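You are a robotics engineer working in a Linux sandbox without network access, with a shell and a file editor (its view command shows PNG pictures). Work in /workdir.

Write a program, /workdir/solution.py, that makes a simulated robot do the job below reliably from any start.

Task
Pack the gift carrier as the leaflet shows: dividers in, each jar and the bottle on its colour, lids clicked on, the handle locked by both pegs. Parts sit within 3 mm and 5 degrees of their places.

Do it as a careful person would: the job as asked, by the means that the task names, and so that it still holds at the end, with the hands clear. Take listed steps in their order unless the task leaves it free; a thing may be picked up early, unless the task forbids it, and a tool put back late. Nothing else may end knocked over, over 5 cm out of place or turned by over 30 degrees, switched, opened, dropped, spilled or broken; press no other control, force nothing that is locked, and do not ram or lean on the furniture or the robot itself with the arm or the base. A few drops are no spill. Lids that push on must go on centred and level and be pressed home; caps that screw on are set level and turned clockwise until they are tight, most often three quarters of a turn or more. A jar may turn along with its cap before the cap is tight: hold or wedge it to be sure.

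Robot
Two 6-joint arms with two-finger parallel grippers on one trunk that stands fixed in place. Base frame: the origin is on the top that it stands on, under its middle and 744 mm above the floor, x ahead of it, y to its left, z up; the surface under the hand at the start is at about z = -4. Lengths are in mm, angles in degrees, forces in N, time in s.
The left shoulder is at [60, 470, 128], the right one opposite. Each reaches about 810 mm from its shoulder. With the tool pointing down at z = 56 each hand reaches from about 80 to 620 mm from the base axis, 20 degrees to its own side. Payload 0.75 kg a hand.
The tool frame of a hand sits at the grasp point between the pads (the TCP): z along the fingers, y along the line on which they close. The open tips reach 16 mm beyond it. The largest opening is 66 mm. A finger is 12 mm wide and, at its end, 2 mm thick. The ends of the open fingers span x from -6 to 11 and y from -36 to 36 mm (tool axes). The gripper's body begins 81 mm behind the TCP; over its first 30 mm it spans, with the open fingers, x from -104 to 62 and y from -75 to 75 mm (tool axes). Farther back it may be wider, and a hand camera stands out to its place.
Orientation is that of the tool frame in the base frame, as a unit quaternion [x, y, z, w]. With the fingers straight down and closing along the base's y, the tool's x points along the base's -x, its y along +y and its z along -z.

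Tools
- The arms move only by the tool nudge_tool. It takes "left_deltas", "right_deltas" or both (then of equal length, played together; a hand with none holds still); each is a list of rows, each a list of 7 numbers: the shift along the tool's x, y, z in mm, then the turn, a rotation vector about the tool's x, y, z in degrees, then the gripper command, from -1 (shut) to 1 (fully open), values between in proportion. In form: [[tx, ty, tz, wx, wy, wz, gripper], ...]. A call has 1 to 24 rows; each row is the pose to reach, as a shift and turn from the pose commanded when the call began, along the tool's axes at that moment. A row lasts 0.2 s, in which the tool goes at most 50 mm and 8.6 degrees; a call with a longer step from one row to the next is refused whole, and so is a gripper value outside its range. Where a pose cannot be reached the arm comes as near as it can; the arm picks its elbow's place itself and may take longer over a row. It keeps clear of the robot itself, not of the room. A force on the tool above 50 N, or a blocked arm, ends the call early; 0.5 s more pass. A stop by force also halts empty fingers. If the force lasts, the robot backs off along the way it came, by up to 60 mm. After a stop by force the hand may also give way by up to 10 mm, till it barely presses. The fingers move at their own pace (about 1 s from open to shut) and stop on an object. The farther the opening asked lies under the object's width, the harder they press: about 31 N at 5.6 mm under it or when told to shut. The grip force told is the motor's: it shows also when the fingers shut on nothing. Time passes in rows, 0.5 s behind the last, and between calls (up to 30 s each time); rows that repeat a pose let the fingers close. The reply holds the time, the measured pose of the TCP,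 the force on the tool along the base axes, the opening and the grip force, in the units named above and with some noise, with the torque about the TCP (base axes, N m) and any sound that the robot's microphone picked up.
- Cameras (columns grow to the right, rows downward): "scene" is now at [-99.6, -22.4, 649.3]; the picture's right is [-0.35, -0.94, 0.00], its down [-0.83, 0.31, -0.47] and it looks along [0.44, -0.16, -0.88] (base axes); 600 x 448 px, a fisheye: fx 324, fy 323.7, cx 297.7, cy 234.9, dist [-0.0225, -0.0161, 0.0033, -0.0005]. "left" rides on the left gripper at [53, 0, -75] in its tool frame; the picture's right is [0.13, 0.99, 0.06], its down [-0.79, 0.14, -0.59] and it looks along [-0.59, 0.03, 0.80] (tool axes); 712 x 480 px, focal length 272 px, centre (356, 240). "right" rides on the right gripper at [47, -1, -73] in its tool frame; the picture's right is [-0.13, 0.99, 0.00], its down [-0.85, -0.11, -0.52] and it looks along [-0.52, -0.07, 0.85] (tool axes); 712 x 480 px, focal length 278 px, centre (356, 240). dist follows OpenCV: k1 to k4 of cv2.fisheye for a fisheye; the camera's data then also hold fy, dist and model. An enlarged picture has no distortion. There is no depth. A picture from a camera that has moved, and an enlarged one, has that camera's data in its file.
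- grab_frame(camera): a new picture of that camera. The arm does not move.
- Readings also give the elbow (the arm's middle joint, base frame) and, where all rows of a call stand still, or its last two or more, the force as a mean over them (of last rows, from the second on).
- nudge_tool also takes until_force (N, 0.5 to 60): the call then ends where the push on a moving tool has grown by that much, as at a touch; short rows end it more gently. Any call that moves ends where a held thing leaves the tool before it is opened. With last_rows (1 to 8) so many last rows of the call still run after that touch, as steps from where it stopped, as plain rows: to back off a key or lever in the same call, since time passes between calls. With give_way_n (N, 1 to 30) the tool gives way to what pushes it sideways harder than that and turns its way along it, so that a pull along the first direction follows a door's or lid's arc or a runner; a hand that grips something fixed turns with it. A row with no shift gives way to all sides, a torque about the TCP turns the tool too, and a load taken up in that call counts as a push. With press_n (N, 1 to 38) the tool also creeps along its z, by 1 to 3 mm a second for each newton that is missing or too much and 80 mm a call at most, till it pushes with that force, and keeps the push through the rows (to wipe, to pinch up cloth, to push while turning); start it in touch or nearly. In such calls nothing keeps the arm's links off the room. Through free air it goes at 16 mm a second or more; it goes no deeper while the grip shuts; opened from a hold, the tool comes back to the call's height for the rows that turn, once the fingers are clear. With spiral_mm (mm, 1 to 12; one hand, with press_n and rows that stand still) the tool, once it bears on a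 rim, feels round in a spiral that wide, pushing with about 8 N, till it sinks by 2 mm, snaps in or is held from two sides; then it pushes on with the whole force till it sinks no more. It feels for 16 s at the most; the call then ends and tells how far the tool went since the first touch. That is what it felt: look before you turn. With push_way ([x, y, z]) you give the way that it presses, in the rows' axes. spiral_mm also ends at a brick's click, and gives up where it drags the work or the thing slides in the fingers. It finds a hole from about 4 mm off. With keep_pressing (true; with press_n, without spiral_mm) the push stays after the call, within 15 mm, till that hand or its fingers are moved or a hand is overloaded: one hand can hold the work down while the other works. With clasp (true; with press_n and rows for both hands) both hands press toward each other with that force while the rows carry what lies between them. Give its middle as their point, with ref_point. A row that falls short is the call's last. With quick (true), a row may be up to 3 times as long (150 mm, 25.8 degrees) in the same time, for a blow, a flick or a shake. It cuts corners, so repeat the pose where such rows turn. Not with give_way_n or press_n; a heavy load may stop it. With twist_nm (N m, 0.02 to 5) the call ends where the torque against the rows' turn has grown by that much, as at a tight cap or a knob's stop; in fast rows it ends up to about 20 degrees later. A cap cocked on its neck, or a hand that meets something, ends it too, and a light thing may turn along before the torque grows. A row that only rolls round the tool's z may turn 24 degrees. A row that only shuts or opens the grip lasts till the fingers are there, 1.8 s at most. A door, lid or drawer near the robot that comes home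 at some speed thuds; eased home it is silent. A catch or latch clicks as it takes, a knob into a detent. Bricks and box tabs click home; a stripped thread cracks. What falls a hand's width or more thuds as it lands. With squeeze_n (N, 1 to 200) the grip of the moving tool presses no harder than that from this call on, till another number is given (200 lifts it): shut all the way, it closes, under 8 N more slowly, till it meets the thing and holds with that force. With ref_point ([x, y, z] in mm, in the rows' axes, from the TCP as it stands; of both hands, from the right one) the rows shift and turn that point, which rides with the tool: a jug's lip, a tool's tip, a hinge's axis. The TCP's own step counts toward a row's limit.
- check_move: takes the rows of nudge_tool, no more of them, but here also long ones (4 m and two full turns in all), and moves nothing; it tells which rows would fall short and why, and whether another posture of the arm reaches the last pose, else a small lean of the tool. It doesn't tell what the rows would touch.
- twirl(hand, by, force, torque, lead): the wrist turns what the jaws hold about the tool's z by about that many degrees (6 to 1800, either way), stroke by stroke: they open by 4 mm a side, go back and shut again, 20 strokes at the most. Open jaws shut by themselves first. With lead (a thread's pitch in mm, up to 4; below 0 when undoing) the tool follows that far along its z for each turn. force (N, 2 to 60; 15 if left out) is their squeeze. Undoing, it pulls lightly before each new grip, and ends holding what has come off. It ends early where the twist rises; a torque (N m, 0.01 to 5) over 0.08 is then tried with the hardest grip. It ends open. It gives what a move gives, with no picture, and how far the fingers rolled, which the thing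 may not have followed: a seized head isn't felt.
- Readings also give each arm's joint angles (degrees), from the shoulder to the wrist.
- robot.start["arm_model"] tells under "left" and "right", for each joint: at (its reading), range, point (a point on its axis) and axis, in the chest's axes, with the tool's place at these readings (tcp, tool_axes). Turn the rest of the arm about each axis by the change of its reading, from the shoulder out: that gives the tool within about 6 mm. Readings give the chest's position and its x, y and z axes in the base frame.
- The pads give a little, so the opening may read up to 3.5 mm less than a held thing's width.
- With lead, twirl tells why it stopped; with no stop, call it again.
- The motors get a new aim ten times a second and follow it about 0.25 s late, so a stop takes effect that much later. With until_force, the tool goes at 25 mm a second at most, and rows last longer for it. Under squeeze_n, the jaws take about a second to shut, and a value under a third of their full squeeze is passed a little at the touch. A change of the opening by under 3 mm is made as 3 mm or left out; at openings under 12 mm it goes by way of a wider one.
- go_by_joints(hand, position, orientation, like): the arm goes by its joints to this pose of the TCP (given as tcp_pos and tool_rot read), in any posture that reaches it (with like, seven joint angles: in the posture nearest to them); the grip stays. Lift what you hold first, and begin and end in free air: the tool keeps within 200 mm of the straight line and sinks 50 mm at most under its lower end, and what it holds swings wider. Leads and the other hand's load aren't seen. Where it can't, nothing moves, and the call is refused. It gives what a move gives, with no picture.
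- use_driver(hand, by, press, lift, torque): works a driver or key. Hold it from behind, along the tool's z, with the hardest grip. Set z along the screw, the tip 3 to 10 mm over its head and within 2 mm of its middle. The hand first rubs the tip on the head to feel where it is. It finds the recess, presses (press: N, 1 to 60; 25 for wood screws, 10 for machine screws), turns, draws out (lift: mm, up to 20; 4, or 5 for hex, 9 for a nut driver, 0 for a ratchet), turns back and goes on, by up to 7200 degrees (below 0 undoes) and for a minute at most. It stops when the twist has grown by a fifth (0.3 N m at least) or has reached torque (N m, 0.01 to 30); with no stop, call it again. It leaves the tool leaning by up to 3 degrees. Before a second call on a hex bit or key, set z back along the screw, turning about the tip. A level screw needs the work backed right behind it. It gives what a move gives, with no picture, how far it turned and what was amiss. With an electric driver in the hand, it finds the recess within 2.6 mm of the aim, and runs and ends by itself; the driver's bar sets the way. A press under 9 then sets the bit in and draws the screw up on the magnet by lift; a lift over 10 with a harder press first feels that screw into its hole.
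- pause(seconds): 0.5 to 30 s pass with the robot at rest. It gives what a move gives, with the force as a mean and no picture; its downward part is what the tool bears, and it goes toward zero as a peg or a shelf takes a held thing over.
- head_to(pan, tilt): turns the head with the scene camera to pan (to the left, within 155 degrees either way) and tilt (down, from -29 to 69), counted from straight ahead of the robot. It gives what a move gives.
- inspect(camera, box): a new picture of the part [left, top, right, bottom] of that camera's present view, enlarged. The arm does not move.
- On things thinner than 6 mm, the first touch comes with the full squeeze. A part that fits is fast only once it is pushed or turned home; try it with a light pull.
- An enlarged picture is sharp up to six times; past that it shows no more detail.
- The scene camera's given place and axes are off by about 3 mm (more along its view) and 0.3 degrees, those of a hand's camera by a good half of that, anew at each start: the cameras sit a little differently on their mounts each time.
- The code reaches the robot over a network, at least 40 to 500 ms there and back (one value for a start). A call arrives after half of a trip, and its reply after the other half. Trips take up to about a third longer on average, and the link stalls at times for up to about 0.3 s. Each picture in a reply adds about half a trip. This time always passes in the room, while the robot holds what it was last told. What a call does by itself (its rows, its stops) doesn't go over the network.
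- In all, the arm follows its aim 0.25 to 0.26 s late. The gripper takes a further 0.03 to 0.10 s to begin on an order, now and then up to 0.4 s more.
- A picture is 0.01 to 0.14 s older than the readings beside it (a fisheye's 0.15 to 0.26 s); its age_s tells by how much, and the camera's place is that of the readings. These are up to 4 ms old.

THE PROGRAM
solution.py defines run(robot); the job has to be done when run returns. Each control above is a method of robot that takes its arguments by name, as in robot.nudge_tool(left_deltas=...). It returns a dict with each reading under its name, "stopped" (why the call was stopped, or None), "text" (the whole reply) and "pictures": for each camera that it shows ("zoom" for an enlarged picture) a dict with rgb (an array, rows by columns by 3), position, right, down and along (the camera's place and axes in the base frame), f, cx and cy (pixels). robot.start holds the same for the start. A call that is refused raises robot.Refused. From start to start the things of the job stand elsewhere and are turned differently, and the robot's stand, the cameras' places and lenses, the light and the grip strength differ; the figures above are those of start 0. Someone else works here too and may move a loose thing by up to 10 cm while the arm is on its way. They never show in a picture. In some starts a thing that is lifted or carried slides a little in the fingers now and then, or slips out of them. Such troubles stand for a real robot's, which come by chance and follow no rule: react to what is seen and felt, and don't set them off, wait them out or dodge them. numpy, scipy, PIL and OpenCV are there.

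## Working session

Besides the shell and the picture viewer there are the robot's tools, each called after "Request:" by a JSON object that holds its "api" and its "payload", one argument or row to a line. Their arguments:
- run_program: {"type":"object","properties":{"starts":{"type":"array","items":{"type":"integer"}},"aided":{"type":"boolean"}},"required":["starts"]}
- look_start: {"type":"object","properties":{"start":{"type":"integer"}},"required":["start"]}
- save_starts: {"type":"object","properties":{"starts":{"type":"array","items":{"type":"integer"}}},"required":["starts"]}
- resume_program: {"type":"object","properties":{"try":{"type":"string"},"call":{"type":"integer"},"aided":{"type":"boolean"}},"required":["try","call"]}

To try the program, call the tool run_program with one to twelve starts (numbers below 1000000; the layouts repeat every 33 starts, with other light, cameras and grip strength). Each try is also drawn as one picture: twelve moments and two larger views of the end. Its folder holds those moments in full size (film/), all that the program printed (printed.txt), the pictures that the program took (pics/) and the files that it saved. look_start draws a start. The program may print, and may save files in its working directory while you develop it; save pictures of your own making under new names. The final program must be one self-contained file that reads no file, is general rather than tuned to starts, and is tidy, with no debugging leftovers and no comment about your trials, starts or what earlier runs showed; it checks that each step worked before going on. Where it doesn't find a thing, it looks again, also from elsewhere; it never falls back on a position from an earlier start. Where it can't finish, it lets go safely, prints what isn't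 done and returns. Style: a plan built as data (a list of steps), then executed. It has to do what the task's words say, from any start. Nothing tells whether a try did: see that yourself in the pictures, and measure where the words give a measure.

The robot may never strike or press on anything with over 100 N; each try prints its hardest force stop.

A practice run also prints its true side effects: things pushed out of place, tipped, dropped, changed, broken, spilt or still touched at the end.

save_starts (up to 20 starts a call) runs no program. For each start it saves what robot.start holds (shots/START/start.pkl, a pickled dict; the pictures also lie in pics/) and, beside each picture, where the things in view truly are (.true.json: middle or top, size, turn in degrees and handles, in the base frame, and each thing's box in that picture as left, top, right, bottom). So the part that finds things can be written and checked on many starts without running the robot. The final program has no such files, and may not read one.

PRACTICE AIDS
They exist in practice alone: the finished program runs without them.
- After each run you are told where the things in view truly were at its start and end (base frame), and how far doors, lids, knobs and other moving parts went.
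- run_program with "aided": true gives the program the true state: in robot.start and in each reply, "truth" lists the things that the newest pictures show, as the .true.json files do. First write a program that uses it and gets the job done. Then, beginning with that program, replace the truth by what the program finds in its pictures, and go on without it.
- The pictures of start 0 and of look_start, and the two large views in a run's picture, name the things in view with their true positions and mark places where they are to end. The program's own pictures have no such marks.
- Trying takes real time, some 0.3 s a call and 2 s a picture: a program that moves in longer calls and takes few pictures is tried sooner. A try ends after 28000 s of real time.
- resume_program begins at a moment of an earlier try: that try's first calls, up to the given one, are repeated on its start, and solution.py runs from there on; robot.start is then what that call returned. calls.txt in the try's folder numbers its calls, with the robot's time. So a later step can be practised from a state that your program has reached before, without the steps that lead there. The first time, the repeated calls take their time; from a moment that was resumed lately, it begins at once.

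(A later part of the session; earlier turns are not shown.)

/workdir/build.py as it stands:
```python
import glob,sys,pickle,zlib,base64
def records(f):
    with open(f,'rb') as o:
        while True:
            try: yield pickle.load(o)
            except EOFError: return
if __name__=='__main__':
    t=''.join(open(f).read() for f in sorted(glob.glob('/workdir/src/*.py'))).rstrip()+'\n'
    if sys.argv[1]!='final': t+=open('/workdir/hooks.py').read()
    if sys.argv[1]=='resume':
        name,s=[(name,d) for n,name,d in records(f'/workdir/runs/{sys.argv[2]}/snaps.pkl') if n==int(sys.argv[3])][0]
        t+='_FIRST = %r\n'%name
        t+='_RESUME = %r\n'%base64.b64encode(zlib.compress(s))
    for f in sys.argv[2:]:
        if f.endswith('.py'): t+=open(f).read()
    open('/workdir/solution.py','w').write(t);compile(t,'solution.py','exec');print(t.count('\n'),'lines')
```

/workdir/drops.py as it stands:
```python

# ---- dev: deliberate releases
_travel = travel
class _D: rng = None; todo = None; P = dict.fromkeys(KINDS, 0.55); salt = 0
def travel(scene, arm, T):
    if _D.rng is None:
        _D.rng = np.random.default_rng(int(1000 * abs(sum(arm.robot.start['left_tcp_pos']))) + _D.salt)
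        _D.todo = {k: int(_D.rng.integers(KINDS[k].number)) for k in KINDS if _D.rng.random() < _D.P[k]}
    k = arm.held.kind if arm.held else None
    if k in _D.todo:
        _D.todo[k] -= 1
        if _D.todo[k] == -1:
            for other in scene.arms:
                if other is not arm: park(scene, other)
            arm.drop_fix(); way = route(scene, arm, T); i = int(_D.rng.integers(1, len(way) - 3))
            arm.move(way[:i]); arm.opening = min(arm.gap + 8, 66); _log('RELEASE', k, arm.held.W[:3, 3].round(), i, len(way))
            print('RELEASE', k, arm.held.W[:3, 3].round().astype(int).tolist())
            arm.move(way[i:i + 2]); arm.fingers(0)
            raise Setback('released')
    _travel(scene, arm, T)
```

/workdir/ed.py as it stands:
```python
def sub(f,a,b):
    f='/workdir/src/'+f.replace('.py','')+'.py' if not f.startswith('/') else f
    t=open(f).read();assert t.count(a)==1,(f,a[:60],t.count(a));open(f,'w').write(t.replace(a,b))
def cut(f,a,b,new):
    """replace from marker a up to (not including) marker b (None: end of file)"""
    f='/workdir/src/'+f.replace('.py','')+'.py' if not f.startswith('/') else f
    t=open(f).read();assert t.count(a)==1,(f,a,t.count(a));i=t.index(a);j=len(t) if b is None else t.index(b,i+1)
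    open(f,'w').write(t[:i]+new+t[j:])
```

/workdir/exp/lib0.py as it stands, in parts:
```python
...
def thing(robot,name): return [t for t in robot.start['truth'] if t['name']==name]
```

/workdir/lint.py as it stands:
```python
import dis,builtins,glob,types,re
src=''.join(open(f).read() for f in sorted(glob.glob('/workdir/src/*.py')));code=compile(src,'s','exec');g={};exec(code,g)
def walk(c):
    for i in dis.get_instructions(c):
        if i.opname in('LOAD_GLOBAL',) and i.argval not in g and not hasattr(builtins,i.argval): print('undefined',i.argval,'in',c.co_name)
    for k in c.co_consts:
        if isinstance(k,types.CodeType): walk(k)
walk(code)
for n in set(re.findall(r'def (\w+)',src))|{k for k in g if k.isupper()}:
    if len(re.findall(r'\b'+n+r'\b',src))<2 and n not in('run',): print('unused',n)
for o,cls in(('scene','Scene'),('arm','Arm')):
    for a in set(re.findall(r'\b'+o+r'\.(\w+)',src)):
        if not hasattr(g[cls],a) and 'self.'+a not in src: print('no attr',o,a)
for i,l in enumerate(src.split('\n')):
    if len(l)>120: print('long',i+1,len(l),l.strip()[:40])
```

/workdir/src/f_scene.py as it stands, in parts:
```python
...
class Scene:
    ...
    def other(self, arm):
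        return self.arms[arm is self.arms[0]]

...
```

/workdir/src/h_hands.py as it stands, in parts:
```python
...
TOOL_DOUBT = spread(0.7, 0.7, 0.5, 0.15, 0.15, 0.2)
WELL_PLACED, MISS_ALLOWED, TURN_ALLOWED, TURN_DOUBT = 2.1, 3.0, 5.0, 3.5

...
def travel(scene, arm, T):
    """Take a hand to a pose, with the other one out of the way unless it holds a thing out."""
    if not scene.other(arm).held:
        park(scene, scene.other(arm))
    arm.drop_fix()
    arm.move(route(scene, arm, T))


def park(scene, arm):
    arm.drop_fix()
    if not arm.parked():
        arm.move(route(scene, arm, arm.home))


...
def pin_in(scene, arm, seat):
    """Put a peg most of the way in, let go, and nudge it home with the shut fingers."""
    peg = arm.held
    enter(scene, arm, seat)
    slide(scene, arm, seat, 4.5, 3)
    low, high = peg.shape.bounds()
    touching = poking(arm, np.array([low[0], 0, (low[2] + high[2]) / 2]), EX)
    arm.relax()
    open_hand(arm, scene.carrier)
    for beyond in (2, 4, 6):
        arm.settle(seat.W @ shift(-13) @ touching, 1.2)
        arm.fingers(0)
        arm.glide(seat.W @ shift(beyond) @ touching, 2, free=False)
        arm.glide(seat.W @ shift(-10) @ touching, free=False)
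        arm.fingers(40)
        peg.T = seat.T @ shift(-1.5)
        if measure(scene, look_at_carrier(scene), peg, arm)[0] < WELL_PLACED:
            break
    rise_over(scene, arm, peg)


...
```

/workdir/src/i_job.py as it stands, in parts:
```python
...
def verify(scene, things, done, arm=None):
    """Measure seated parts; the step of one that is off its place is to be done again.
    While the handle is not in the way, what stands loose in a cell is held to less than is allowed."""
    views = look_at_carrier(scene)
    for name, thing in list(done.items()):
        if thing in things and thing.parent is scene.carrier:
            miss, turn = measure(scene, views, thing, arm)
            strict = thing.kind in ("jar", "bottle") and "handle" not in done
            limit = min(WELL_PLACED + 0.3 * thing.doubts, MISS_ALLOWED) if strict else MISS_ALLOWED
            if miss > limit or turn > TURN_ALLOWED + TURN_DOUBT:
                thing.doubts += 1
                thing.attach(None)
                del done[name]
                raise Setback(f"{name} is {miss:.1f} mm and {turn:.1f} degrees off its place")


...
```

```bash
cd /workdir && cat > e67.py <<'E'
from ed import *
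f='h_hands'
sub(f,'WELL_PLACED, MISS_ALLOWED, TURN_ALLOWED, TURN_DOUBT = 2.1,','PEG_HOME, WELL_PLACED, MISS_ALLOWED, TURN_ALLOWED, TURN_DOUBT = 1.9, 2.3,')
sub(f,'peg, arm)[0] < WELL_PLACED','peg, arm)[0] < PEG_HOME')
sub('i_job','WELL_PLACED + 0.3 * thing.doubts','WELL_PLACED + 0.2 * thing.doubts')
sub('/workdir/drops.py','''            for other in scene.arms:
                if other is not arm: park(scene, other)
''','''            park(scene, scene.other(arm))
''')
E
python3 e67.py; python3 lint.py; python3 build.py dev drops.py; cp -r src tmp/src_v4
```

```text
2473 lines
```

Request:
{"api": "run_program", "payload": {
  "starts": [33,34,41,44,38,39,43,45,46,48],
  "aided": true
}}

```text
start 33: the program ran to its end; ended at 1103 s after 741 calls; force stops 0; side effects: none; picture: runs/031_start33/film.png
truly, at the start (base frame, mm): gift carrier middle [211.0, -16.0, 17.0], turned -93.0 degrees; long divider middle [268.0, 279.0, 16.0], turned 70.0 degrees; short divider middle [231.0, 292.0, 16.0], turned 71.0 degrees; short divider middle [195.0, 306.0, 16.0], turned -111.0 degrees; star anise jar middle [299.0, -139.0, 26.0], turned -97.0 degrees; cinnamon jar middle [398.0, -411.0, 26.0], turned -76.0 degrees; clove jar middle [320.0, -195.0, 26.0], turned -51.0 degrees; cardamom jar middle [336.0, -359.0, 26.0], turned -23.0 degrees; coriander jar middle [343.0, -289.0, 26.0], turned -42.0 degrees; fish sauce bottle middle [424.0, -223.0, 42.0], turned -48.0 degrees; carrying handle middle [378.0, 134.0, 57.0], turned -98.0 degrees; locking peg middle [133.0, 255.0, 4.0], turned 108.0 degrees; locking peg middle [365.0, 312.0, 4.0], turned 64.0 degrees; jar lid middle [89.0, -142.0, 3.0], turned -64.0 degrees; jar lid middle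 [233.0, -222.0, 3.0], turned 32.0 degrees; jar lid middle [220.0, -282.0, 3.0], turned 111.0 degrees
truly, at the end (base frame, mm): gift carrier middle [211.0, -20.0, 17.0], turned -92.0 degrees; long divider middle [211.0, -20.0, 22.0], turned 87.0 degrees; short divider middle [213.0, 8.0, 22.0], turned 178.0 degrees; short divider middle [210.0, -50.0, 22.0], turned 178.0 degrees; star anise jar middle [184.0, 39.0, 36.0], turned -151.0 degrees; cinnamon jar middle [181.0, -20.0, 36.0], turned -54.0 degrees; clove jar middle [179.0, -78.0, 36.0], turned -61.0 degrees; cardamom jar middle [243.0, 37.0, 36.0], turned 5.0 degrees; coriander jar middle [237.0, -81.0, 36.0], turned -29.0 degrees; fish sauce bottle middle [240.0, -21.0, 52.0], turned -36.0 degrees; carrying handle middle [210.0, -20.0, 65.0], turned -93.0 degrees; locking peg middle [215.0, 95.0, 23.0], turned 87.0 degrees; locking peg middle [206.0, -136.0, 23.0], turned -92.0 degrees; jar lid middle [237.0, -81.0, 63.0], turned -115.0 degrees; jar lid middle [184.0, 39.0, 63.0], turned 29.0 degrees; jar lid middle [181.0, -20.0, 63.0], turned 110.0 degrees
RELEASE short divider [197, 306, 60]
short divider 1: released
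RELEASE jar [280, -200, 59]
jar 1: released
RELEASE bottle [425, -199, 58]
bottle: released
RELEASE handle [364, 20, 75]
handle: released
The carrier is packed and its handle is locked.
calls 741 cpu 83

start 34: the program ran to its end; ended at 1043 s after 848 calls; force stops 0; side effects: none; picture: runs/031_start34/film.png
truly, at the start (base frame, mm): gift carrier middle [297.0, 101.0, 15.0], turned 87.0 degrees; long divider middle [331.0, 333.0, 14.0], turned 92.0 degrees; short divider middle [292.0, 331.0, 14.0], turned 92.0 degrees; short divider middle [253.0, 329.0, 14.0], turned 92.0 degrees; star anise jar middle [342.0, -157.0, 23.0], turned -91.0 degrees; cinnamon jar middle [397.0, -216.0, 23.0], turned -173.0 degrees; clove jar middle [444.0, -125.0, 23.0], turned -151.0 degrees; cardamom jar middle [429.0, -322.0, 23.0], turned 113.0 degrees; coriander jar middle [370.0, -88.0, 23.0], turned -95.0 degrees; fish sauce bottle middle [321.0, -273.0, 39.0], turned 168.0 degrees; carrying handle middle [444.0, 208.0, 55.0], turned -100.0 degrees; locking peg middle [150.0, 329.0, 1.0], turned 84.0 degrees; locking peg middle [96.0, -224.0, 1.0], turned 13.0 degrees; jar lid middle [180.0, 55.0, 1.0], turned 55.0 degrees; jar lid middle [127.0, -90.0, 1.0], turned -5.0 degrees; jar lid middle [397.0, 421.0, 1.0], turned -98.0 degrees
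truly, at the end (base frame, mm): gift carrier middle [297.0, 101.0, 15.0], turned 87.0 degrees; long divider middle [296.0, 101.0, 20.0], turned 87.0 degrees; short divider middle [295.0, 71.0, 20.0], turned 177.0 degrees; short divider middle [298.0, 131.0, 20.0], turned -3.0 degrees; star anise jar middle [323.0, 41.0, 33.0], turned -93.0 degrees; cinnamon jar middle [326.0, 99.0, 33.0], turned -123.0 degrees; clove jar middle [329.0, 159.0, 33.0], turned 168.0 degrees; cardamom jar middle [264.0, 44.0, 33.0], turned 43.0 degrees; coriander jar middle [271.0, 160.0, 33.0], turned -82.0 degrees; fish sauce bottle middle [267.0, 103.0, 49.0], turned -165.0 degrees; carrying handle middle [296.0, 102.0, 63.0], turned -93.0 degrees; locking peg middle [303.0, 217.0, 20.0], turned 87.0 degrees; locking peg middle [291.0, -14.0, 20.0], turned -93.0 degrees; jar lid middle [326.0, 99.0, 61.0], turned 29.0 degrees; jar lid middle [329.0, 159.0, 61.0], turned 24.0 degrees; jar lid middle [323.0, 41.0, 61.0], turned -130.0 degrees
RELEASE short divider [311, 199, 55]
short divider 2: released
RELEASE jar [406, -273, 69]
jar 4: released
RELEASE bottle [340, -92, 83]
bottle: released
RELEASE lid [184, 57, 35]
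lid 2: released
RELEASE handle [450, 216, 47]
handle: released
RELEASE peg [160, 312, 25]
peg 2: released
The carrier is packed and its handle is locked.
calls 848 cpu 89

start 41: the program ran to its end; ended at 829 s after 622 calls; force stops 0; side effects: none; picture: runs/031_start41/film.png
truly, at the start (base frame, mm): gift carrier middle [326.0, 40.0, 20.0], turned -96.0 degrees; long divider middle [366.0, 280.0, 19.0], turned 83.0 degrees; short divider middle [325.0, 285.0, 19.0], turned 83.0 degrees; short divider middle [284.0, 290.0, 19.0], turned 83.0 degrees; star anise jar middle [401.0, -291.0, 30.0], turned -113.0 degrees; cinnamon jar middle [265.0, -324.0, 30.0], turned -89.0 degrees; cardamom jar middle [378.0, -205.0, 30.0], turned -88.0 degrees; clove jar middle [325.0, -141.0, 30.0], turned -160.0 degrees; coriander jar middle [488.0, -257.0, 30.0], turned -90.0 degrees; fish sauce bottle middle [306.0, -237.0, 46.0], turned 7.0 degrees; carrying handle middle [432.0, 155.0, 62.0], turned -83.0 degrees; locking peg middle [135.0, -82.0, 6.0], turned 154.0 degrees; locking peg middle [433.0, -74.0, 6.0], turned -156.0 degrees; jar lid middle [258.0, 384.0, 6.0], turned -100.0 degrees; jar lid middle [241.0, -155.0, 6.0], turned -75.0 degrees; jar lid middle [104.0, -171.0, 6.0], turned -135.0 degrees
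truly, at the end (base frame, mm): gift carrier middle [326.0, 39.0, 20.0], turned -96.0 degrees; long divider middle [326.0, 39.0, 25.0], turned 84.0 degrees; short divider middle [330.0, 70.0, 26.0], turned 174.0 degrees; short divider middle [323.0, 8.0, 25.0], turned 174.0 degrees; star anise jar middle [302.0, 105.0, 40.0], turned -75.0 degrees; cinnamon jar middle [296.0, 42.0, 40.0], turned -94.0 degrees; cardamom jar middle [289.0, -18.0, 40.0], turned -85.0 degrees; clove jar middle [359.0, 102.0, 40.0], turned -135.0 degrees; coriander jar middle [347.0, -29.0, 40.0], turned -75.0 degrees; fish sauce bottle middle [366.0, 43.0, 61.0], turned -35.0 degrees; carrying handle middle [432.0, 155.0, 62.0], turned -83.0 degrees; locking peg middle [135.0, -82.0, 6.0], turned 154.0 degrees; locking peg middle [433.0, -74.0, 6.0], turned -156.0 degrees; jar lid middle [258.0, 384.0, 6.0], turned -100.0 degrees; jar lid middle [241.0, -155.0, 6.0], turned -75.0 degrees; jar lid middle [104.0, -171.0, 6.0], turned -135.0 degrees
RELEASE short divider [348, 110, 62]
short divider 1: released
RELEASE bottle [356, 15, 88]
bottle: released
bottle: no bottle for it is to be seen
bottle: no bottle for it is to be seen
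bottle: no bottle for it is to be seen
bottle: no bottle for it is to be seen
bottle: no bottle for it is to be seen
bottle: no bottle for it is to be seen
bottle: no bottle for it is to be seen
Not done: bottle, lid 1, lid 2, lid 3, lid 4, lid 5, check of the cells, handle, peg 1, peg 2, last check
calls 622 cpu 108

start 44: the program ran to its end; ended at 1187 s after 798 calls; force stops 0; side effects: none; picture: runs/031_start44/film.png
truly, at the start (base frame, mm): gift carrier middle [286.0, 71.0, 11.0], turned -104.0 degrees; long divider middle [374.0, 271.0, 10.0], turned 73.0 degrees; short divider middle [338.0, 282.0, 10.0], turned 73.0 degrees; short divider middle [302.0, 293.0, 10.0], turned 73.0 degrees; star anise jar middle [361.0, -352.0, 19.0], turned -158.0 degrees; cinnamon jar middle [390.0, -231.0, 19.0], turned 120.0 degrees; clove jar middle [320.0, -217.0, 19.0], turned -68.0 degrees; cardamom jar middle [206.0, -345.0, 19.0], turned 170.0 degrees; coriander jar middle [326.0, -118.0, 19.0], turned 110.0 degrees; fish sauce bottle middle [410.0, -147.0, 34.0], turned 71.0 degrees; carrying handle middle [440.0, 203.0, 49.0], turned -104.0 degrees; locking peg middle [200.0, 297.0, -2.0], turned -30.0 degrees; locking peg middle [361.0, 387.0, -2.0], turned -135.0 degrees; jar lid middle [178.0, -102.0, -3.0], turned -76.0 degrees; jar lid middle [145.0, -176.0, -3.0], turned -169.0 degrees; jar lid middle [65.0, -214.0, -3.0], turned -62.0 degrees
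truly, at the end (base frame, mm): gift carrier middle [286.0, 70.0, 11.0], turned -104.0 degrees; long divider middle [286.0, 70.0, 16.0], turned 76.0 degrees; short divider middle [279.0, 43.0, 16.0], turned -14.0 degrees; short divider middle [292.0, 97.0, 16.0], turned 166.0 degrees; star anise jar middle [272.0, 132.0, 29.0], turned -119.0 degrees; cinnamon jar middle [258.0, 76.0, 29.0], turned 158.0 degrees; clove jar middle [246.0, 22.0, 29.0], turned -72.0 degrees; cardamom jar middle [327.0, 118.0, 29.0], turned 67.0 degrees; coriander jar middle [300.0, 9.0, 29.0], turned 88.0 degrees; fish sauce bottle middle [314.0, 64.0, 44.0], turned 160.0 degrees; carrying handle middle [286.0, 70.0, 57.0], turned -104.0 degrees; locking peg middle [312.0, 178.0, 16.0], turned 76.0 degrees; locking peg middle [260.0, -38.0, 16.0], turned -104.0 degrees; jar lid middle [258.0, 76.0, 55.0], turned -58.0 degrees; jar lid middle [327.0, 118.0, 55.0], turned -136.0 degrees; jar lid middle [300.0, 9.0, 55.0], turned -124.0 degrees
RELEASE short divider [305, 265, 56]
short divider 2: released
RELEASE bottle [404, 30, 52]
bottle: released
RELEASE lid [270, 132, 101]
lid 3: released
RELEASE handle [444, 153, 55]
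handle: released
The carrier is packed and its handle is locked.
calls 798 cpu 98

start 38: the program ran to its end; ended at 747 s after 570 calls; force stops 0; side effects: none; picture: runs/031_start38/film.png
truly, at the start (base frame, mm): gift carrier middle [271.0, 44.0, 15.0], turned -87.0 degrees; long divider middle [311.0, 274.0, 14.0], turned 93.0 degrees; short divider middle [269.0, 271.0, 14.0], turned 93.0 degrees; short divider middle [228.0, 269.0, 14.0], turned 93.0 degrees; star anise jar middle [321.0, -198.0, 24.0], turned -74.0 degrees; cinnamon jar middle [410.0, -105.0, 24.0], turned -74.0 degrees; clove jar middle [319.0, -358.0, 24.0], turned 88.0 degrees; cardamom jar middle [464.0, -207.0, 24.0], turned -114.0 degrees; coriander jar middle [304.0, -126.0, 24.0], turned 22.0 degrees; fish sauce bottle middle [476.0, -316.0, 41.0], turned -32.0 degrees; carrying handle middle [377.0, 231.0, 58.0], turned -92.0 degrees; locking peg middle [208.0, -170.0, 0.0], turned 130.0 degrees; locking peg middle [216.0, -294.0, 0.0], turned 111.0 degrees; jar lid middle [111.0, 326.0, 0.0], turned 5.0 degrees; jar lid middle [237.0, -236.0, 0.0], turned 62.0 degrees; jar lid middle [186.0, 381.0, 0.0], turned -71.0 degrees
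truly, at the end (base frame, mm): gift carrier middle [271.0, 44.0, 15.0], turned -87.0 degrees; long divider middle [271.0, 44.0, 20.0], turned 92.0 degrees; short divider middle [272.0, 13.0, 20.0], turned -178.0 degrees; short divider middle [270.0, 76.0, 20.0], turned -177.0 degrees; star anise jar middle [381.0, -81.0, 14.0], turned -138.0 degrees; cinnamon jar middle [239.0, 43.0, 35.0], turned -79.0 degrees; clove jar middle [242.0, -20.0, 35.0], turned 123.0 degrees; cardamom jar middle [464.0, -207.0, 24.0], turned -114.0 degrees; coriander jar middle [302.0, -129.0, 24.0], turned 24.0 degrees; fish sauce bottle middle [476.0, -316.0, 41.0], turned -32.0 degrees; carrying handle middle [425.0, 285.0, 58.0], turned -75.0 degrees; locking peg middle [208.0, -170.0, 0.0], turned 130.0 degrees; locking peg middle [216.0, -294.0, 0.0], turned 111.0 degrees; jar lid middle [111.0, 326.0, 0.0], turned 5.0 degrees; jar lid middle [237.0, -236.0, 0.0], turned 62.0 degrees; jar lid middle [186.0, 381.0, 0.0], turned -71.0 degrees
RELEASE handle [422, 286, 24]
long divider: released
RELEASE short divider [268, 274, 55]
short divider 1: released
jar 1: the jar is not where it was seen
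RELEASE jar [305, -73, 83]
jar 3: released
jar 3: no jar for it is to be seen
jar 3: no jar for it is to be seen
jar 3: no jar for it is to be seen
jar 3: no jar for it is to be seen
jar 3: no jar for it is to be seen
jar 3: no jar for it is to be seen
jar 3: no jar for it is to be seen
Not done: jar 3, jar 4, jar 5, bottle, lid 1, lid 2, lid 3, lid 4, lid 5, check of the cells, handle, peg 1, peg 2, last check
calls 570 cpu 140

start 39: the program ran to its end; ended at 933 s after 667 calls; force stops 0; side effects: gift handle is still touched; picture: runs/031_start39/film.png
truly, at the start (base frame, mm): gift carrier middle [183.0, 8.0, 15.0], turned -97.0 degrees; long divider middle [119.0, 263.0, 14.0], turned 80.0 degrees; short divider middle [82.0, 270.0, 14.0], turned 80.0 degrees; short divider middle [46.0, 277.0, 14.0], turned 80.0 degrees; star anise jar middle [206.0, -184.0, 24.0], turned -91.0 degrees; cinnamon jar middle [169.0, -250.0, 24.0], turned -155.0 degrees; cardamom jar middle [327.0, -386.0, 24.0], turned -111.0 degrees; clove jar middle [294.0, -168.0, 24.0], turned -101.0 degrees; coriander jar middle [207.0, -382.0, 24.0], turned 81.0 degrees; fish sauce bottle middle [371.0, -298.0, 38.0], turned 175.0 degrees; carrying handle middle [365.0, 138.0, 53.0], turned -81.0 degrees; locking peg middle [292.0, -18.0, 2.0], turned -63.0 degrees; locking peg middle [137.0, -139.0, 2.0], turned 112.0 degrees; jar lid middle [24.0, -153.0, 2.0], turned -102.0 degrees; jar lid middle [221.0, 384.0, 2.0], turned 23.0 degrees; jar lid middle [23.0, -272.0, 2.0], turned -73.0 degrees
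truly, at the end (base frame, mm): gift carrier middle [183.0, 8.0, 15.0], turned -97.0 degrees; long divider middle [183.0, 8.0, 20.0], turned 83.0 degrees; short divider middle [186.0, 36.0, 20.0], turned 173.0 degrees; short divider middle [180.0, -20.0, 20.0], turned 173.0 degrees; star anise jar middle [162.0, 67.0, 33.0], turned -45.0 degrees; cinnamon jar middle [155.0, 11.0, 33.0], turned -172.0 degrees; cardamom jar middle [149.0, -43.0, 33.0], turned -88.0 degrees; clove jar middle [217.0, 59.0, 33.0], turned -108.0 degrees; coriander jar middle [205.0, -52.0, 33.0], turned 90.0 degrees; fish sauce bottle middle [211.0, 5.0, 48.0], turned 129.0 degrees; carrying handle middle [260.0, 195.0, 82.0], turned 133.0 degrees; locking peg middle [292.0, -18.0, 2.0], turned -63.0 degrees; locking peg middle [137.0, -139.0, 2.0], turned 112.0 degrees; jar lid middle [217.0, 59.0, 59.0], turned -95.0 degrees; jar lid middle [162.0, 67.0, 59.0], turned 0.0 degrees; jar lid middle [155.0, 11.0, 59.0], turned -140.0 degrees
RELEASE long divider [168, 79, 58]
long divider: released
RELEASE jar [168, -252, 33]
jar 2: released
jar 5: the jar is not where it was seen
RELEASE bottle [230, 3, 72]
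bottle: released
RELEASE handle [365, 139, 86]
handle: released
handle: the handle is not where it was seen
handle: the handle is not where it was seen
handle: the left hand finds no clear way
handle: the left hand finds no clear way
handle: the left hand finds no clear way
handle: the left hand finds no clear way
handle: the left hand finds no clear way
The left hand is not parked: the left hand finds no clear way
Not done: handle, peg 1, peg 2, last check
calls 667 cpu 117

start 43: the program ran to its end; ended at 627 s after 413 calls; force stops 8, the hardest at 62 N; side effects: gift coriander is still touched; picture: runs/031_start43/film.png
truly, at the start (base frame, mm): gift carrier middle [271.0, 23.0, 12.0], turned -94.0 degrees; long divider middle [330.0, 243.0, 11.0], turned 114.0 degrees; short divider middle [294.0, 227.0, 11.0], turned 114.0 degrees; short divider middle [258.0, 211.0, 11.0], turned 114.0 degrees; star anise jar middle [333.0, -141.0, 21.0], turned -103.0 degrees; cinnamon jar middle [331.0, -214.0, 21.0], turned 177.0 degrees; clove jar middle [310.0, -327.0, 21.0], turned 112.0 degrees; cardamom jar middle [229.0, -329.0, 21.0], turned 30.0 degrees; coriander jar middle [406.0, -355.0, 21.0], turned -35.0 degrees; fish sauce bottle middle [458.0, -255.0, 36.0], turned -63.0 degrees; carrying handle middle [417.0, 158.0, 52.0], turned -95.0 degrees; locking peg middle [241.0, 404.0, -2.0], turned 159.0 degrees; locking peg middle [151.0, -248.0, -2.0], turned -121.0 degrees; jar lid middle [115.0, -108.0, -2.0], turned -64.0 degrees; jar lid middle [204.0, 457.0, -2.0], turned -49.0 degrees; jar lid middle [188.0, -466.0, -2.0], turned -120.0 degrees
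truly, at the end (base frame, mm): gift carrier middle [221.0, 45.0, 12.0], turned -94.0 degrees; long divider middle [221.0, 45.0, 17.0], turned 86.0 degrees; short divider middle [219.0, 16.0, 17.0], turned 176.0 degrees; short divider middle [223.0, 74.0, 17.0], turned 176.0 degrees; star anise jar middle [195.0, 105.0, 30.0], turned -76.0 degrees; cinnamon jar middle [191.0, 46.0, 30.0], turned -178.0 degrees; clove jar middle [188.0, -12.0, 30.0], turned 130.0 degrees; cardamom jar middle [229.0, -329.0, 21.0], turned 30.0 degrees; coriander jar middle [212.0, -174.0, 21.0], turned 4.0 degrees; fish sauce bottle middle [458.0, -255.0, 36.0], turned -63.0 degrees; carrying handle middle [417.0, 158.0, 52.0], turned -95.0 degrees; locking peg middle [241.0, 404.0, -2.0], turned 159.0 degrees; locking peg middle [151.0, -248.0, -2.0], turned -121.0 degrees; jar lid middle [115.0, -108.0, -2.0], turned -64.0 degrees; jar lid middle [204.0, 457.0, -2.0], turned -49.0 degrees; jar lid middle [188.0, -466.0, -2.0], turned -120.0 degrees
RELEASE long divider [328, 203, 56]
long divider: released
jar 4: the jar does not go home
jar 4: the right arm was stopped: stopped in row 15 (right hand): the force on the tool passed its limit at 51 N (the readings are from after the stop); the commanded pose is now the measured one
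jar 4: the right arm was stopped: stopped in row 8 (right hand): the force on the tool passed its limit at 56 N (the readings are from after the stop); the commanded pose is now the measured one
jar 4: the right arm was stopped: stopped in row 6 (right hand): the force on the tool passed its limit at 51 N (the readings are from after the stop); the commanded pose is now the measured one
jar 4: the right arm was stopped: stopped in row 18 (right hand): the force on the tool passed its limit at 62 N (the readings are from after the stop); the commanded pose is now the measured one
jar 4: the right arm was stopped: stopped in row 18 (right hand): the force on the tool passed its limit at 60 N (the readings are from after the stop); the commanded pose is now the measured one
jar 4: the right arm was stopped: stopped in row 18 (right hand): the force on the tool passed its limit at 56 N (the readings are from after the stop); the commanded pose is now the measured one
jar 4: the right arm was stopped: stopped in row 18 (right hand): the force on the tool passed its limit at 50 N (the readings are from after the stop); the commanded pose is now the measured one
The right hand is not parked: the right arm was stopped: stopped in row 5 (right hand): the force on the tool passed its limit at 56 N (the readings are from after the stop); the commanded pose is now the measured one
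Not done: jar 4, jar 5, bottle, lid 1, lid 2, lid 3, lid 4, lid 5, check of the cells, handle, peg 1, peg 2, last check
calls 413 cpu 49

start 45: the program ran to its end; ended at 1050 s after 903 calls; force stops 0; side effects: none; picture: runs/031_start45/film.png
truly, at the start (base frame, mm): gift carrier middle [304.0, -9.0, 23.0], turned -89.0 degrees; long divider middle [182.0, 182.0, 22.0], turned 69.0 degrees; short divider middle [141.0, 198.0, 22.0], turned 69.0 degrees; short divider middle [101.0, 213.0, 22.0], turned 69.0 degrees; star anise jar middle [472.0, -194.0, 33.0], turned -92.0 degrees; cinnamon jar middle [407.0, -410.0, 33.0], turned -29.0 degrees; cardamom jar middle [321.0, -379.0, 33.0], turned 103.0 degrees; clove jar middle [324.0, -186.0, 33.0], turned -5.0 degrees; coriander jar middle [401.0, -191.0, 33.0], turned -89.0 degrees; fish sauce bottle middle [308.0, -308.0, 50.0], turned -46.0 degrees; carrying handle middle [481.0, 159.0, 67.0], turned -101.0 degrees; locking peg middle [323.0, 200.0, 8.0], turned -137.0 degrees; locking peg middle [147.0, -325.0, 8.0], turned 169.0 degrees; jar lid middle [136.0, -188.0, 8.0], turned 37.0 degrees; jar lid middle [190.0, -266.0, 8.0], turned -78.0 degrees; jar lid middle [206.0, 438.0, 8.0], turned -176.0 degrees
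truly, at the end (base frame, mm): gift carrier middle [304.0, -8.0, 23.0], turned -89.0 degrees; long divider middle [304.0, -8.0, 29.0], turned 91.0 degrees; short divider middle [305.0, -41.0, 29.0], turned -179.0 degrees; short divider middle [303.0, 25.0, 29.0], turned 1.0 degrees; star anise jar middle [270.0, 55.0, 44.0], turned -75.0 degrees; cinnamon jar middle [272.0, -11.0, 44.0], turned 11.0 degrees; cardamom jar middle [273.0, -76.0, 44.0], turned 97.0 degrees; clove jar middle [336.0, 56.0, 44.0], turned -1.0 degrees; coriander jar middle [339.0, -73.0, 44.0], turned -78.0 degrees; fish sauce bottle middle [337.0, -8.0, 61.0], turned -165.0 degrees; carrying handle middle [304.0, -8.0, 76.0], turned -89.0 degrees; locking peg middle [221.0, 216.0, 20.0], turned 55.0 degrees; locking peg middle [307.0, -136.0, 29.0], turned -89.0 degrees; jar lid middle [272.0, -11.0, 74.0], turned 3.0 degrees; jar lid middle [273.0, -76.0, 74.0], turned -76.0 degrees; jar lid middle [339.0, -73.0, 74.0], turned -86.0 degrees
RELEASE long divider [240, 75, 63]
long divider: released
RELEASE short divider [248, 30, 65]
short divider 1: released
RELEASE bottle [342, -57, 90]
bottle: released
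RELEASE handle [434, 52, 64]
handle: released
RELEASE peg [238, 244, 47]
peg 1: released
peg 2: no hand can take the peg to its place
peg 2: no hand can take the peg to its place
peg 2: no hand can take the peg to its place
peg 2: no hand can take the peg to its place
peg 2: no hand can take the peg to its place
peg 2: no hand can take the peg to its place
peg 2: no hand can take the peg to its place
peg 2: no hand can take the peg to its place
Not done: peg 2, last check
calls 903 cpu 109

start 46: the program ran to its end; ended at 1013 s after 792 calls; force stops 0; side effects: none; picture: runs/031_start46/film.png
truly, at the start (base frame, mm): gift carrier middle [264.0, 17.0, 19.0], turned 96.0 degrees; long divider middle [342.0, 277.0, 18.0], turned 75.0 degrees; short divider middle [304.0, 287.0, 18.0], turned 75.0 degrees; short divider middle [265.0, 297.0, 18.0], turned 75.0 degrees; star anise jar middle [378.0, -193.0, 27.0], turned -102.0 degrees; cinnamon jar middle [275.0, -354.0, 27.0], turned -42.0 degrees; cardamom jar middle [291.0, -155.0, 27.0], turned 140.0 degrees; clove jar middle [484.0, -167.0, 27.0], turned 39.0 degrees; coriander jar middle [461.0, -262.0, 27.0], turned -146.0 degrees; fish sauce bottle middle [355.0, -408.0, 43.0], turned -146.0 degrees; carrying handle middle [384.0, 208.0, 59.0], turned -101.0 degrees; locking peg middle [284.0, 416.0, 5.0], turned 148.0 degrees; locking peg middle [163.0, 389.0, 5.0], turned -3.0 degrees; jar lid middle [94.0, -36.0, 4.0], turned 42.0 degrees; jar lid middle [209.0, -211.0, 4.0], turned -64.0 degrees; jar lid middle [199.0, -287.0, 4.0], turned -37.0 degrees
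truly, at the end (base frame, mm): gift carrier middle [264.0, 17.0, 19.0], turned 96.0 degrees; long divider middle [264.0, 17.0, 24.0], turned 96.0 degrees; short divider middle [261.0, 46.0, 24.0], turned -174.0 degrees; short divider middle [267.0, -13.0, 24.0], turned -174.0 degrees; star anise jar middle [300.0, -39.0, 37.0], turned -88.0 degrees; cinnamon jar middle [293.0, 20.0, 37.0], turned -21.0 degrees; cardamom jar middle [287.0, 78.0, 37.0], turned 153.0 degrees; clove jar middle [241.0, -46.0, 37.0], turned 53.0 degrees; coriander jar middle [227.0, 71.0, 37.0], turned -117.0 degrees; fish sauce bottle middle [234.0, 13.0, 53.0], turned -102.0 degrees; carrying handle middle [263.0, 17.0, 67.0], turned -84.0 degrees; locking peg middle [277.0, -100.0, 24.0], turned -84.0 degrees; locking peg middle [251.0, 134.0, 24.0], turned 96.0 degrees; jar lid middle [293.0, 20.0, 65.0], turned 49.0 degrees; jar lid middle [227.0, 71.0, 65.0], turned -88.0 degrees; jar lid middle [300.0, -39.0, 65.0], turned -31.0 degrees
RELEASE handle [455, 321, 33]
long divider: released
RELEASE short divider [278, 281, 61]
short divider 1: released
RELEASE lid [201, -288, 63]
lid 1: released
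lid 5: the lid is not where it was seen
The carrier is packed and its handle is locked.
calls 792 cpu 83

start 48: the program ran to its end; ended at 965 s after 750 calls; force stops 0; side effects: none; picture: runs/031_start48/film.png
truly, at the start (base frame, mm): gift carrier middle [282.0, 18.0, 19.0], turned -97.0 degrees; long divider middle [369.0, 253.0, 18.0], turned 93.0 degrees; short divider middle [329.0, 251.0, 18.0], turned 93.0 degrees; short divider middle [289.0, 250.0, 18.0], turned 93.0 degrees; star anise jar middle [384.0, -254.0, 28.0], turned -102.0 degrees; cinnamon jar middle [384.0, -89.0, 28.0], turned -125.0 degrees; clove jar middle [250.0, -443.0, 28.0], turned -88.0 degrees; cardamom jar middle [522.0, -352.0, 28.0], turned -89.0 degrees; coriander jar middle [496.0, -295.0, 28.0], turned 149.0 degrees; fish sauce bottle middle [352.0, -171.0, 44.0], turned 85.0 degrees; carrying handle middle [458.0, 212.0, 60.0], turned -98.0 degrees; locking peg middle [106.0, 251.0, 5.0], turned -178.0 degrees; locking peg middle [319.0, 365.0, 5.0], turned 134.0 degrees; jar lid middle [115.0, -95.0, 5.0], turned -105.0 degrees; jar lid middle [129.0, -216.0, 5.0], turned -115.0 degrees; jar lid middle [211.0, -288.0, 5.0], turned -164.0 degrees
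truly, at the end (base frame, mm): gift carrier middle [282.0, 18.0, 19.0], turned -97.0 degrees; long divider middle [282.0, 18.0, 24.0], turned 83.0 degrees; short divider middle [278.0, -12.0, 24.0], turned 173.0 degrees; short divider middle [285.0, 48.0, 24.0], turned -7.0 degrees; star anise jar middle [259.0, 81.0, 38.0], turned 67.0 degrees; cinnamon jar middle [253.0, 22.0, 38.0], turned -139.0 degrees; clove jar middle [246.0, -38.0, 38.0], turned -65.0 degrees; cardamom jar middle [319.0, 74.0, 38.0], turned -63.0 degrees; coriander jar middle [305.0, -45.0, 38.0], turned 119.0 degrees; fish sauce bottle middle [312.0, 14.0, 54.0], turned 71.0 degrees; carrying handle middle [282.0, 18.0, 68.0], turned -97.0 degrees; locking peg middle [295.0, 136.0, 25.0], turned 83.0 degrees; locking peg middle [267.0, -99.0, 25.0], turned -97.0 degrees; jar lid middle [259.0, 81.0, 66.0], turned 71.0 degrees; jar lid middle [246.0, -38.0, 66.0], turned -160.0 degrees; jar lid middle [253.0, 22.0, 66.0], turned -165.0 degrees
RELEASE short divider [301, 198, 63]
short divider 2: released
RELEASE jar [349, 37, 61]
jar 3: released
RELEASE lid [113, -101, 56]
lid 3: released
RELEASE handle [460, 142, 64]
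handle: released
The carrier is packed and its handle is locked.
calls 750 cpu 87
```

```bash
cd /workdir && ls && wc -l src/*.py && cat src/i_job.py
```

```text
build.py
chk.py
dev.py
devcal.py
drops.py
e61.py
e62.py
e63.py
e64.py
e65.py
e66.py
e67.py
ed.py
exp
hooks.py
kin.py
lg.py
lint.py
mont.py
off.py
pics
pics.py
plot.py
py
refine.py
rp.py
runs
shots
solution.py
src
start0
stats.py
stop.py
t1.py
t10.py
t11.py
t12.py
t13.py
t14.py
t15.py
t16.py
t17.py
t18.py
t19.py
t2.py
t20.py
t21.py
t22.py
t23.py
t24.py
t25.py
t26.py
t27.py
t28.py
t29.py
t3.py
t30.py
t31.py
t32.py
t33.py
t34.py
t35.py
t36.py
t37.py
t38.py
t39.py
t4.py
t40.py
t41.py
t42.py
t43.py
t44.py
t45.py
t46.py
t47.py
t48.py
t49.py
t5.py
t50.py
t51.py
t6.py
t60.py
t61.py
t62.py
t63.py
t64.py
t65.py
t66.py
t67.py
t7.py
t8.py
t9.py
tmp
tr.py
tru.py
until.py
util.py
   103 src/a_geom.py
   306 src/b_shapes.py
   219 src/c_fit.py
   153 src/c_sweep.py
   120 src/d_kin.py
   169 src/e_arm.py
   374 src/f_scene.py
   279 src/g_ways.py
   404 src/h_hands.py
   199 src/i_job.py
  2326 total
# ---------------------------------------------------------------- the job

# A step puts a part of some kind (and hue), by a skill, at a seat that is given in the frame of the
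# carrier or of the part of an earlier step. A step without a part checks all earlier ones.
Step = namedtuple("Step", "name kind skill seat on hue", defaults=(None,) * 5)
TRIES = 8


def survey(robot, arms):
    """Find the carrier, learn the arms' errors from it, and then find all the parts."""
    scene = Scene(robot, arms)
    views = scene.overview()
    scene.find_carrier(views)
    scene.find_lacking(views, toppled=False)
    study_arms(scene, views)
    views, studied = scene.overview(), scene.carrier.T
    scene.follow_carrier(views)
    if norm(between(studied, scene.carrier.T)) > 2:
        raise Setback("the carrier was moved while it was looked at")
    scene.things = [thing for thing in scene.things if thing.kind not in KINDS]
    scene.find_lacking(views, toppled=False)
    scene.find_rack(views)
    return scene, views


def make_plan(scene, views):
    """The steps of the leaflet, with the colours that the carrier's cells show."""
    def seat(x, y, z, yaw=0):
        return pose(rz(yaw), np.multiply((x, y, z), scene.scale))

    hues = {cell: scene.tint(views, scene.carrier, (band(10, [FLOOR + 0.4]) + (*cell, 0)) * scene.scale)[0]
            for cell in CELLS}
    blue = min(CELLS, key=lambda cell: abs(wrap(hues[cell] - KINDS["bottle"].hue)))
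    cells = sorted((cell for cell in CELLS if cell != blue), key=lambda cell: cell[1] == blue[1])
    return [
        Step("long divider", "long divider", slot_in, seat(0, 0, FLOOR)),
        Step("short divider 1", "short divider", slot_in, seat(-30, 0, FLOOR, 90)),
        Step("short divider 2", "short divider", slot_in, seat(30, 0, FLOOR, 90)),
        *(Step(f"jar {i}", "jar", stand_in, seat(*cell, FLOOR), hue=hues[cell]) for i, cell in enumerate(cells, 1)),
        Step("bottle", "bottle", stand_in, seat(*blue, FLOOR)),
        *(Step(f"lid {i}", "lid", click_on, seat(0, 0, LID_SEAT), on=f"jar {i}") for i in range(1, 6)),
        Step("check of the cells"),
        Step("handle", "handle", slot_in, seat(0, 0, 8)),
        Step("peg 1", "peg", pin_in, seat(1.7 - SOCKET_END, 0, PEG_HOLE - 8)),
        Step("peg 2", "peg", pin_in, seat(SOCKET_END - 1.7, 0, PEG_HOLE - 8, 180)),
        Step("last check"),
    ]


def search_table(scene):
    """Look, with the hands' cameras, for what the scene camera does not show."""
    for arm in scene.arms:
        for T in lookouts(scene, arm):
            if scene.lacking():
                travel(scene, arm, T)
                scene.find_lacking([arm.view()])


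def choose(scene, step, plan, done):
    """The loose parts that would do for a step."""
    things = scene.loose(step.kind)
    if step.hue is not None and things:
        steps = [other for other in plan if other.kind == step.kind and other.name not in done]
        unlike = abs(wrap(np.subtract.outer([other.hue for other in steps], [thing.hue for thing in things])))
        things = [things[j] for i, j in zip(*linear_sum_assignment(unlike ** 2)) if steps[i] is step]
    if not things:
        raise Setback(f"no {step.kind} for it is to be seen")
    return things


def verify(scene, things, done, arm=None):
    """Measure seated parts; the step of one that is off its place is to be done again.
    While the handle is not in the way, what stands loose in a cell is held to less than is allowed."""
    views = look_at_carrier(scene)
    for name, thing in list(done.items()):
        if thing in things and thing.parent is scene.carrier:
            miss, turn = measure(scene, views, thing, arm)
            strict = thing.kind in ("jar", "bottle") and "handle" not in done
            limit = min(WELL_PLACED + 0.2 * thing.doubts, MISS_ALLOWED) if strict else MISS_ALLOWED
            if miss > limit or turn > TURN_ALLOWED + TURN_DOUBT:
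                thing.doubts += 1
                thing.attach(None)
                del done[name]
                raise Setback(f"{name} is {miss:.1f} mm and {turn:.1f} degrees off its place")


def perform(scene, step, plan, done):
    """Fetch the part of a step, seat it, and measure how it sits."""
    seat = Frame(step.seat, done[step.on] if step.on else scene.carrier)
    for _ in range(6):
        things = [arm.held for arm in scene.arms if arm.held] or choose(scene, step, plan, done)
        carry = next_carry(scene, things, seat.W)
        arm, thing = carry.arm, carry.thing
        take(scene, carry)
        if carry.place is None:
            break
        aloft = (carry.place @ carry.left)[2, 3] > scene.level + MEETING_HEIGHT - 1
        (hold_out if aloft else set_down)(scene, arm, carry.place)
    else:
        raise Setback(f"the {step.kind} gets no nearer to its place")
    thing.seat = seat
    step.skill(scene, arm, seat)
    done[step.name] = thing
    verify(scene, thing.chain(), done, arm)


def review(scene, step, plan, done):
    """With the hands out of the way, measure all packed parts that are still in sight."""
    for arm in scene.arms:
        park(scene, arm)
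    verify(scene, scene.all("jar", "bottle", "handle", "peg"), done)
    done[step.name] = None


def back_out(scene, arm):
    """Free a hand, with what it holds, from what it is close to."""
    with contextlib.suppress(Setback):
        check_hold(scene, arm)
    if not arm.held and arm.opening < arm.gap - 3:
        arm.fingers(arm.gap + ROOM_TO_LEAVE)
    out = way_out(scene, arm.held) if arm.held else retreat(arm.tool.T)
    poses = [shift(*out * way) @ arm.tool.T for way in range(0, 55, 5)]
    free = scene.clearance(poses, arm.points(), [arm.tool], 5).argmax()
    if free:
        arm.glide(poses[free], 3, free=False)


def put_aside(scene, arm):
    """Put the held thing at a free place, upright if the hold allows it."""
    thing, near = arm.held, (200, 200 * SIDES[arm.side])
    hold = arm.hold._replace(T=inv(thing.W) @ arm.tool.T)
    for low, attitude, more in itertools.product((0, 15, 30), (UPRIGHT, KINDS[thing.kind].toppled), (0, 3, 7)):
        options = [(*reach_cost(scene, arm, thing, hold, place), place)
                   for place in free_places(scene, thing, near, 45, 6, attitude, low + more)]
        cost, grip, place = min(options, key=lambda option: option[0], default=(np.inf, None, None))
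        if np.isfinite(cost):
            thing.T = thing.T @ hold.T @ inv(grip)
            return set_down(scene, arm, place)
    raise Setback(f"there is no room to set the {thing.kind} down")


def recover(scene):
    """After a setback: free the hands, and find out anew where everything is."""
    for arm in sorted(scene.arms, key=lambda arm: bool(arm.held)):
        back_out(scene, arm)
        park(scene, arm)
        arm.go_home_by_joints()
        with contextlib.suppress(Setback):
            check_hold(scene, arm)
    views = scene.overview()
    scene.follow_carrier(views)
    scene.update(views)
    for arm in scene.arms:
        if arm.held:
            put_aside(scene, arm)
    search_table(scene)


def execute(scene, plan, done):
    """Always work on the first step that is not done, till none is left or one has failed too often."""
    failures, upset = {step.name: 0 for step in plan}, bool(scene.lacking())
    while len(done) < len(plan) and max(failures.values()) < TRIES:
        step = next(step for step in plan if step.name not in done)
        try:
            if upset:
                recover(scene)
            (perform if step.kind else review)(scene, step, plan, done)
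            upset = False
        except Setback as setback:
            print(f"{step.name}: {setback}")
            failures[step.name] += 1
            upset = True
    for arm in sorted(scene.arms, key=lambda arm: bool(arm.held)):
        try:
            back_out(scene, arm)
            if arm.held:
                put_aside(scene, arm)
            park(scene, arm)
        except Setback as setback:
            print(f"The {arm.side} hand is not parked: {setback}")


def run(robot):
    arms = [Arm(robot, side) for side in SIDES]
    for _ in range(3):
        try:
            for arm in arms:
                arm.go_home_by_joints()
            scene, views = survey(robot, arms)
            break
        except Setback as setback:
            print(f"survey: {setback}")
    else:
        print("Not done: the whole job, since the kit was not made out.")
        return
    plan, done = make_plan(scene, views), {}
    execute(scene, plan, done)
    left = [step.name for step in plan if step.name not in done]
    print("Not done: " + ", ".join(left) if left else "The carrier is packed and its handle is locked.")
```

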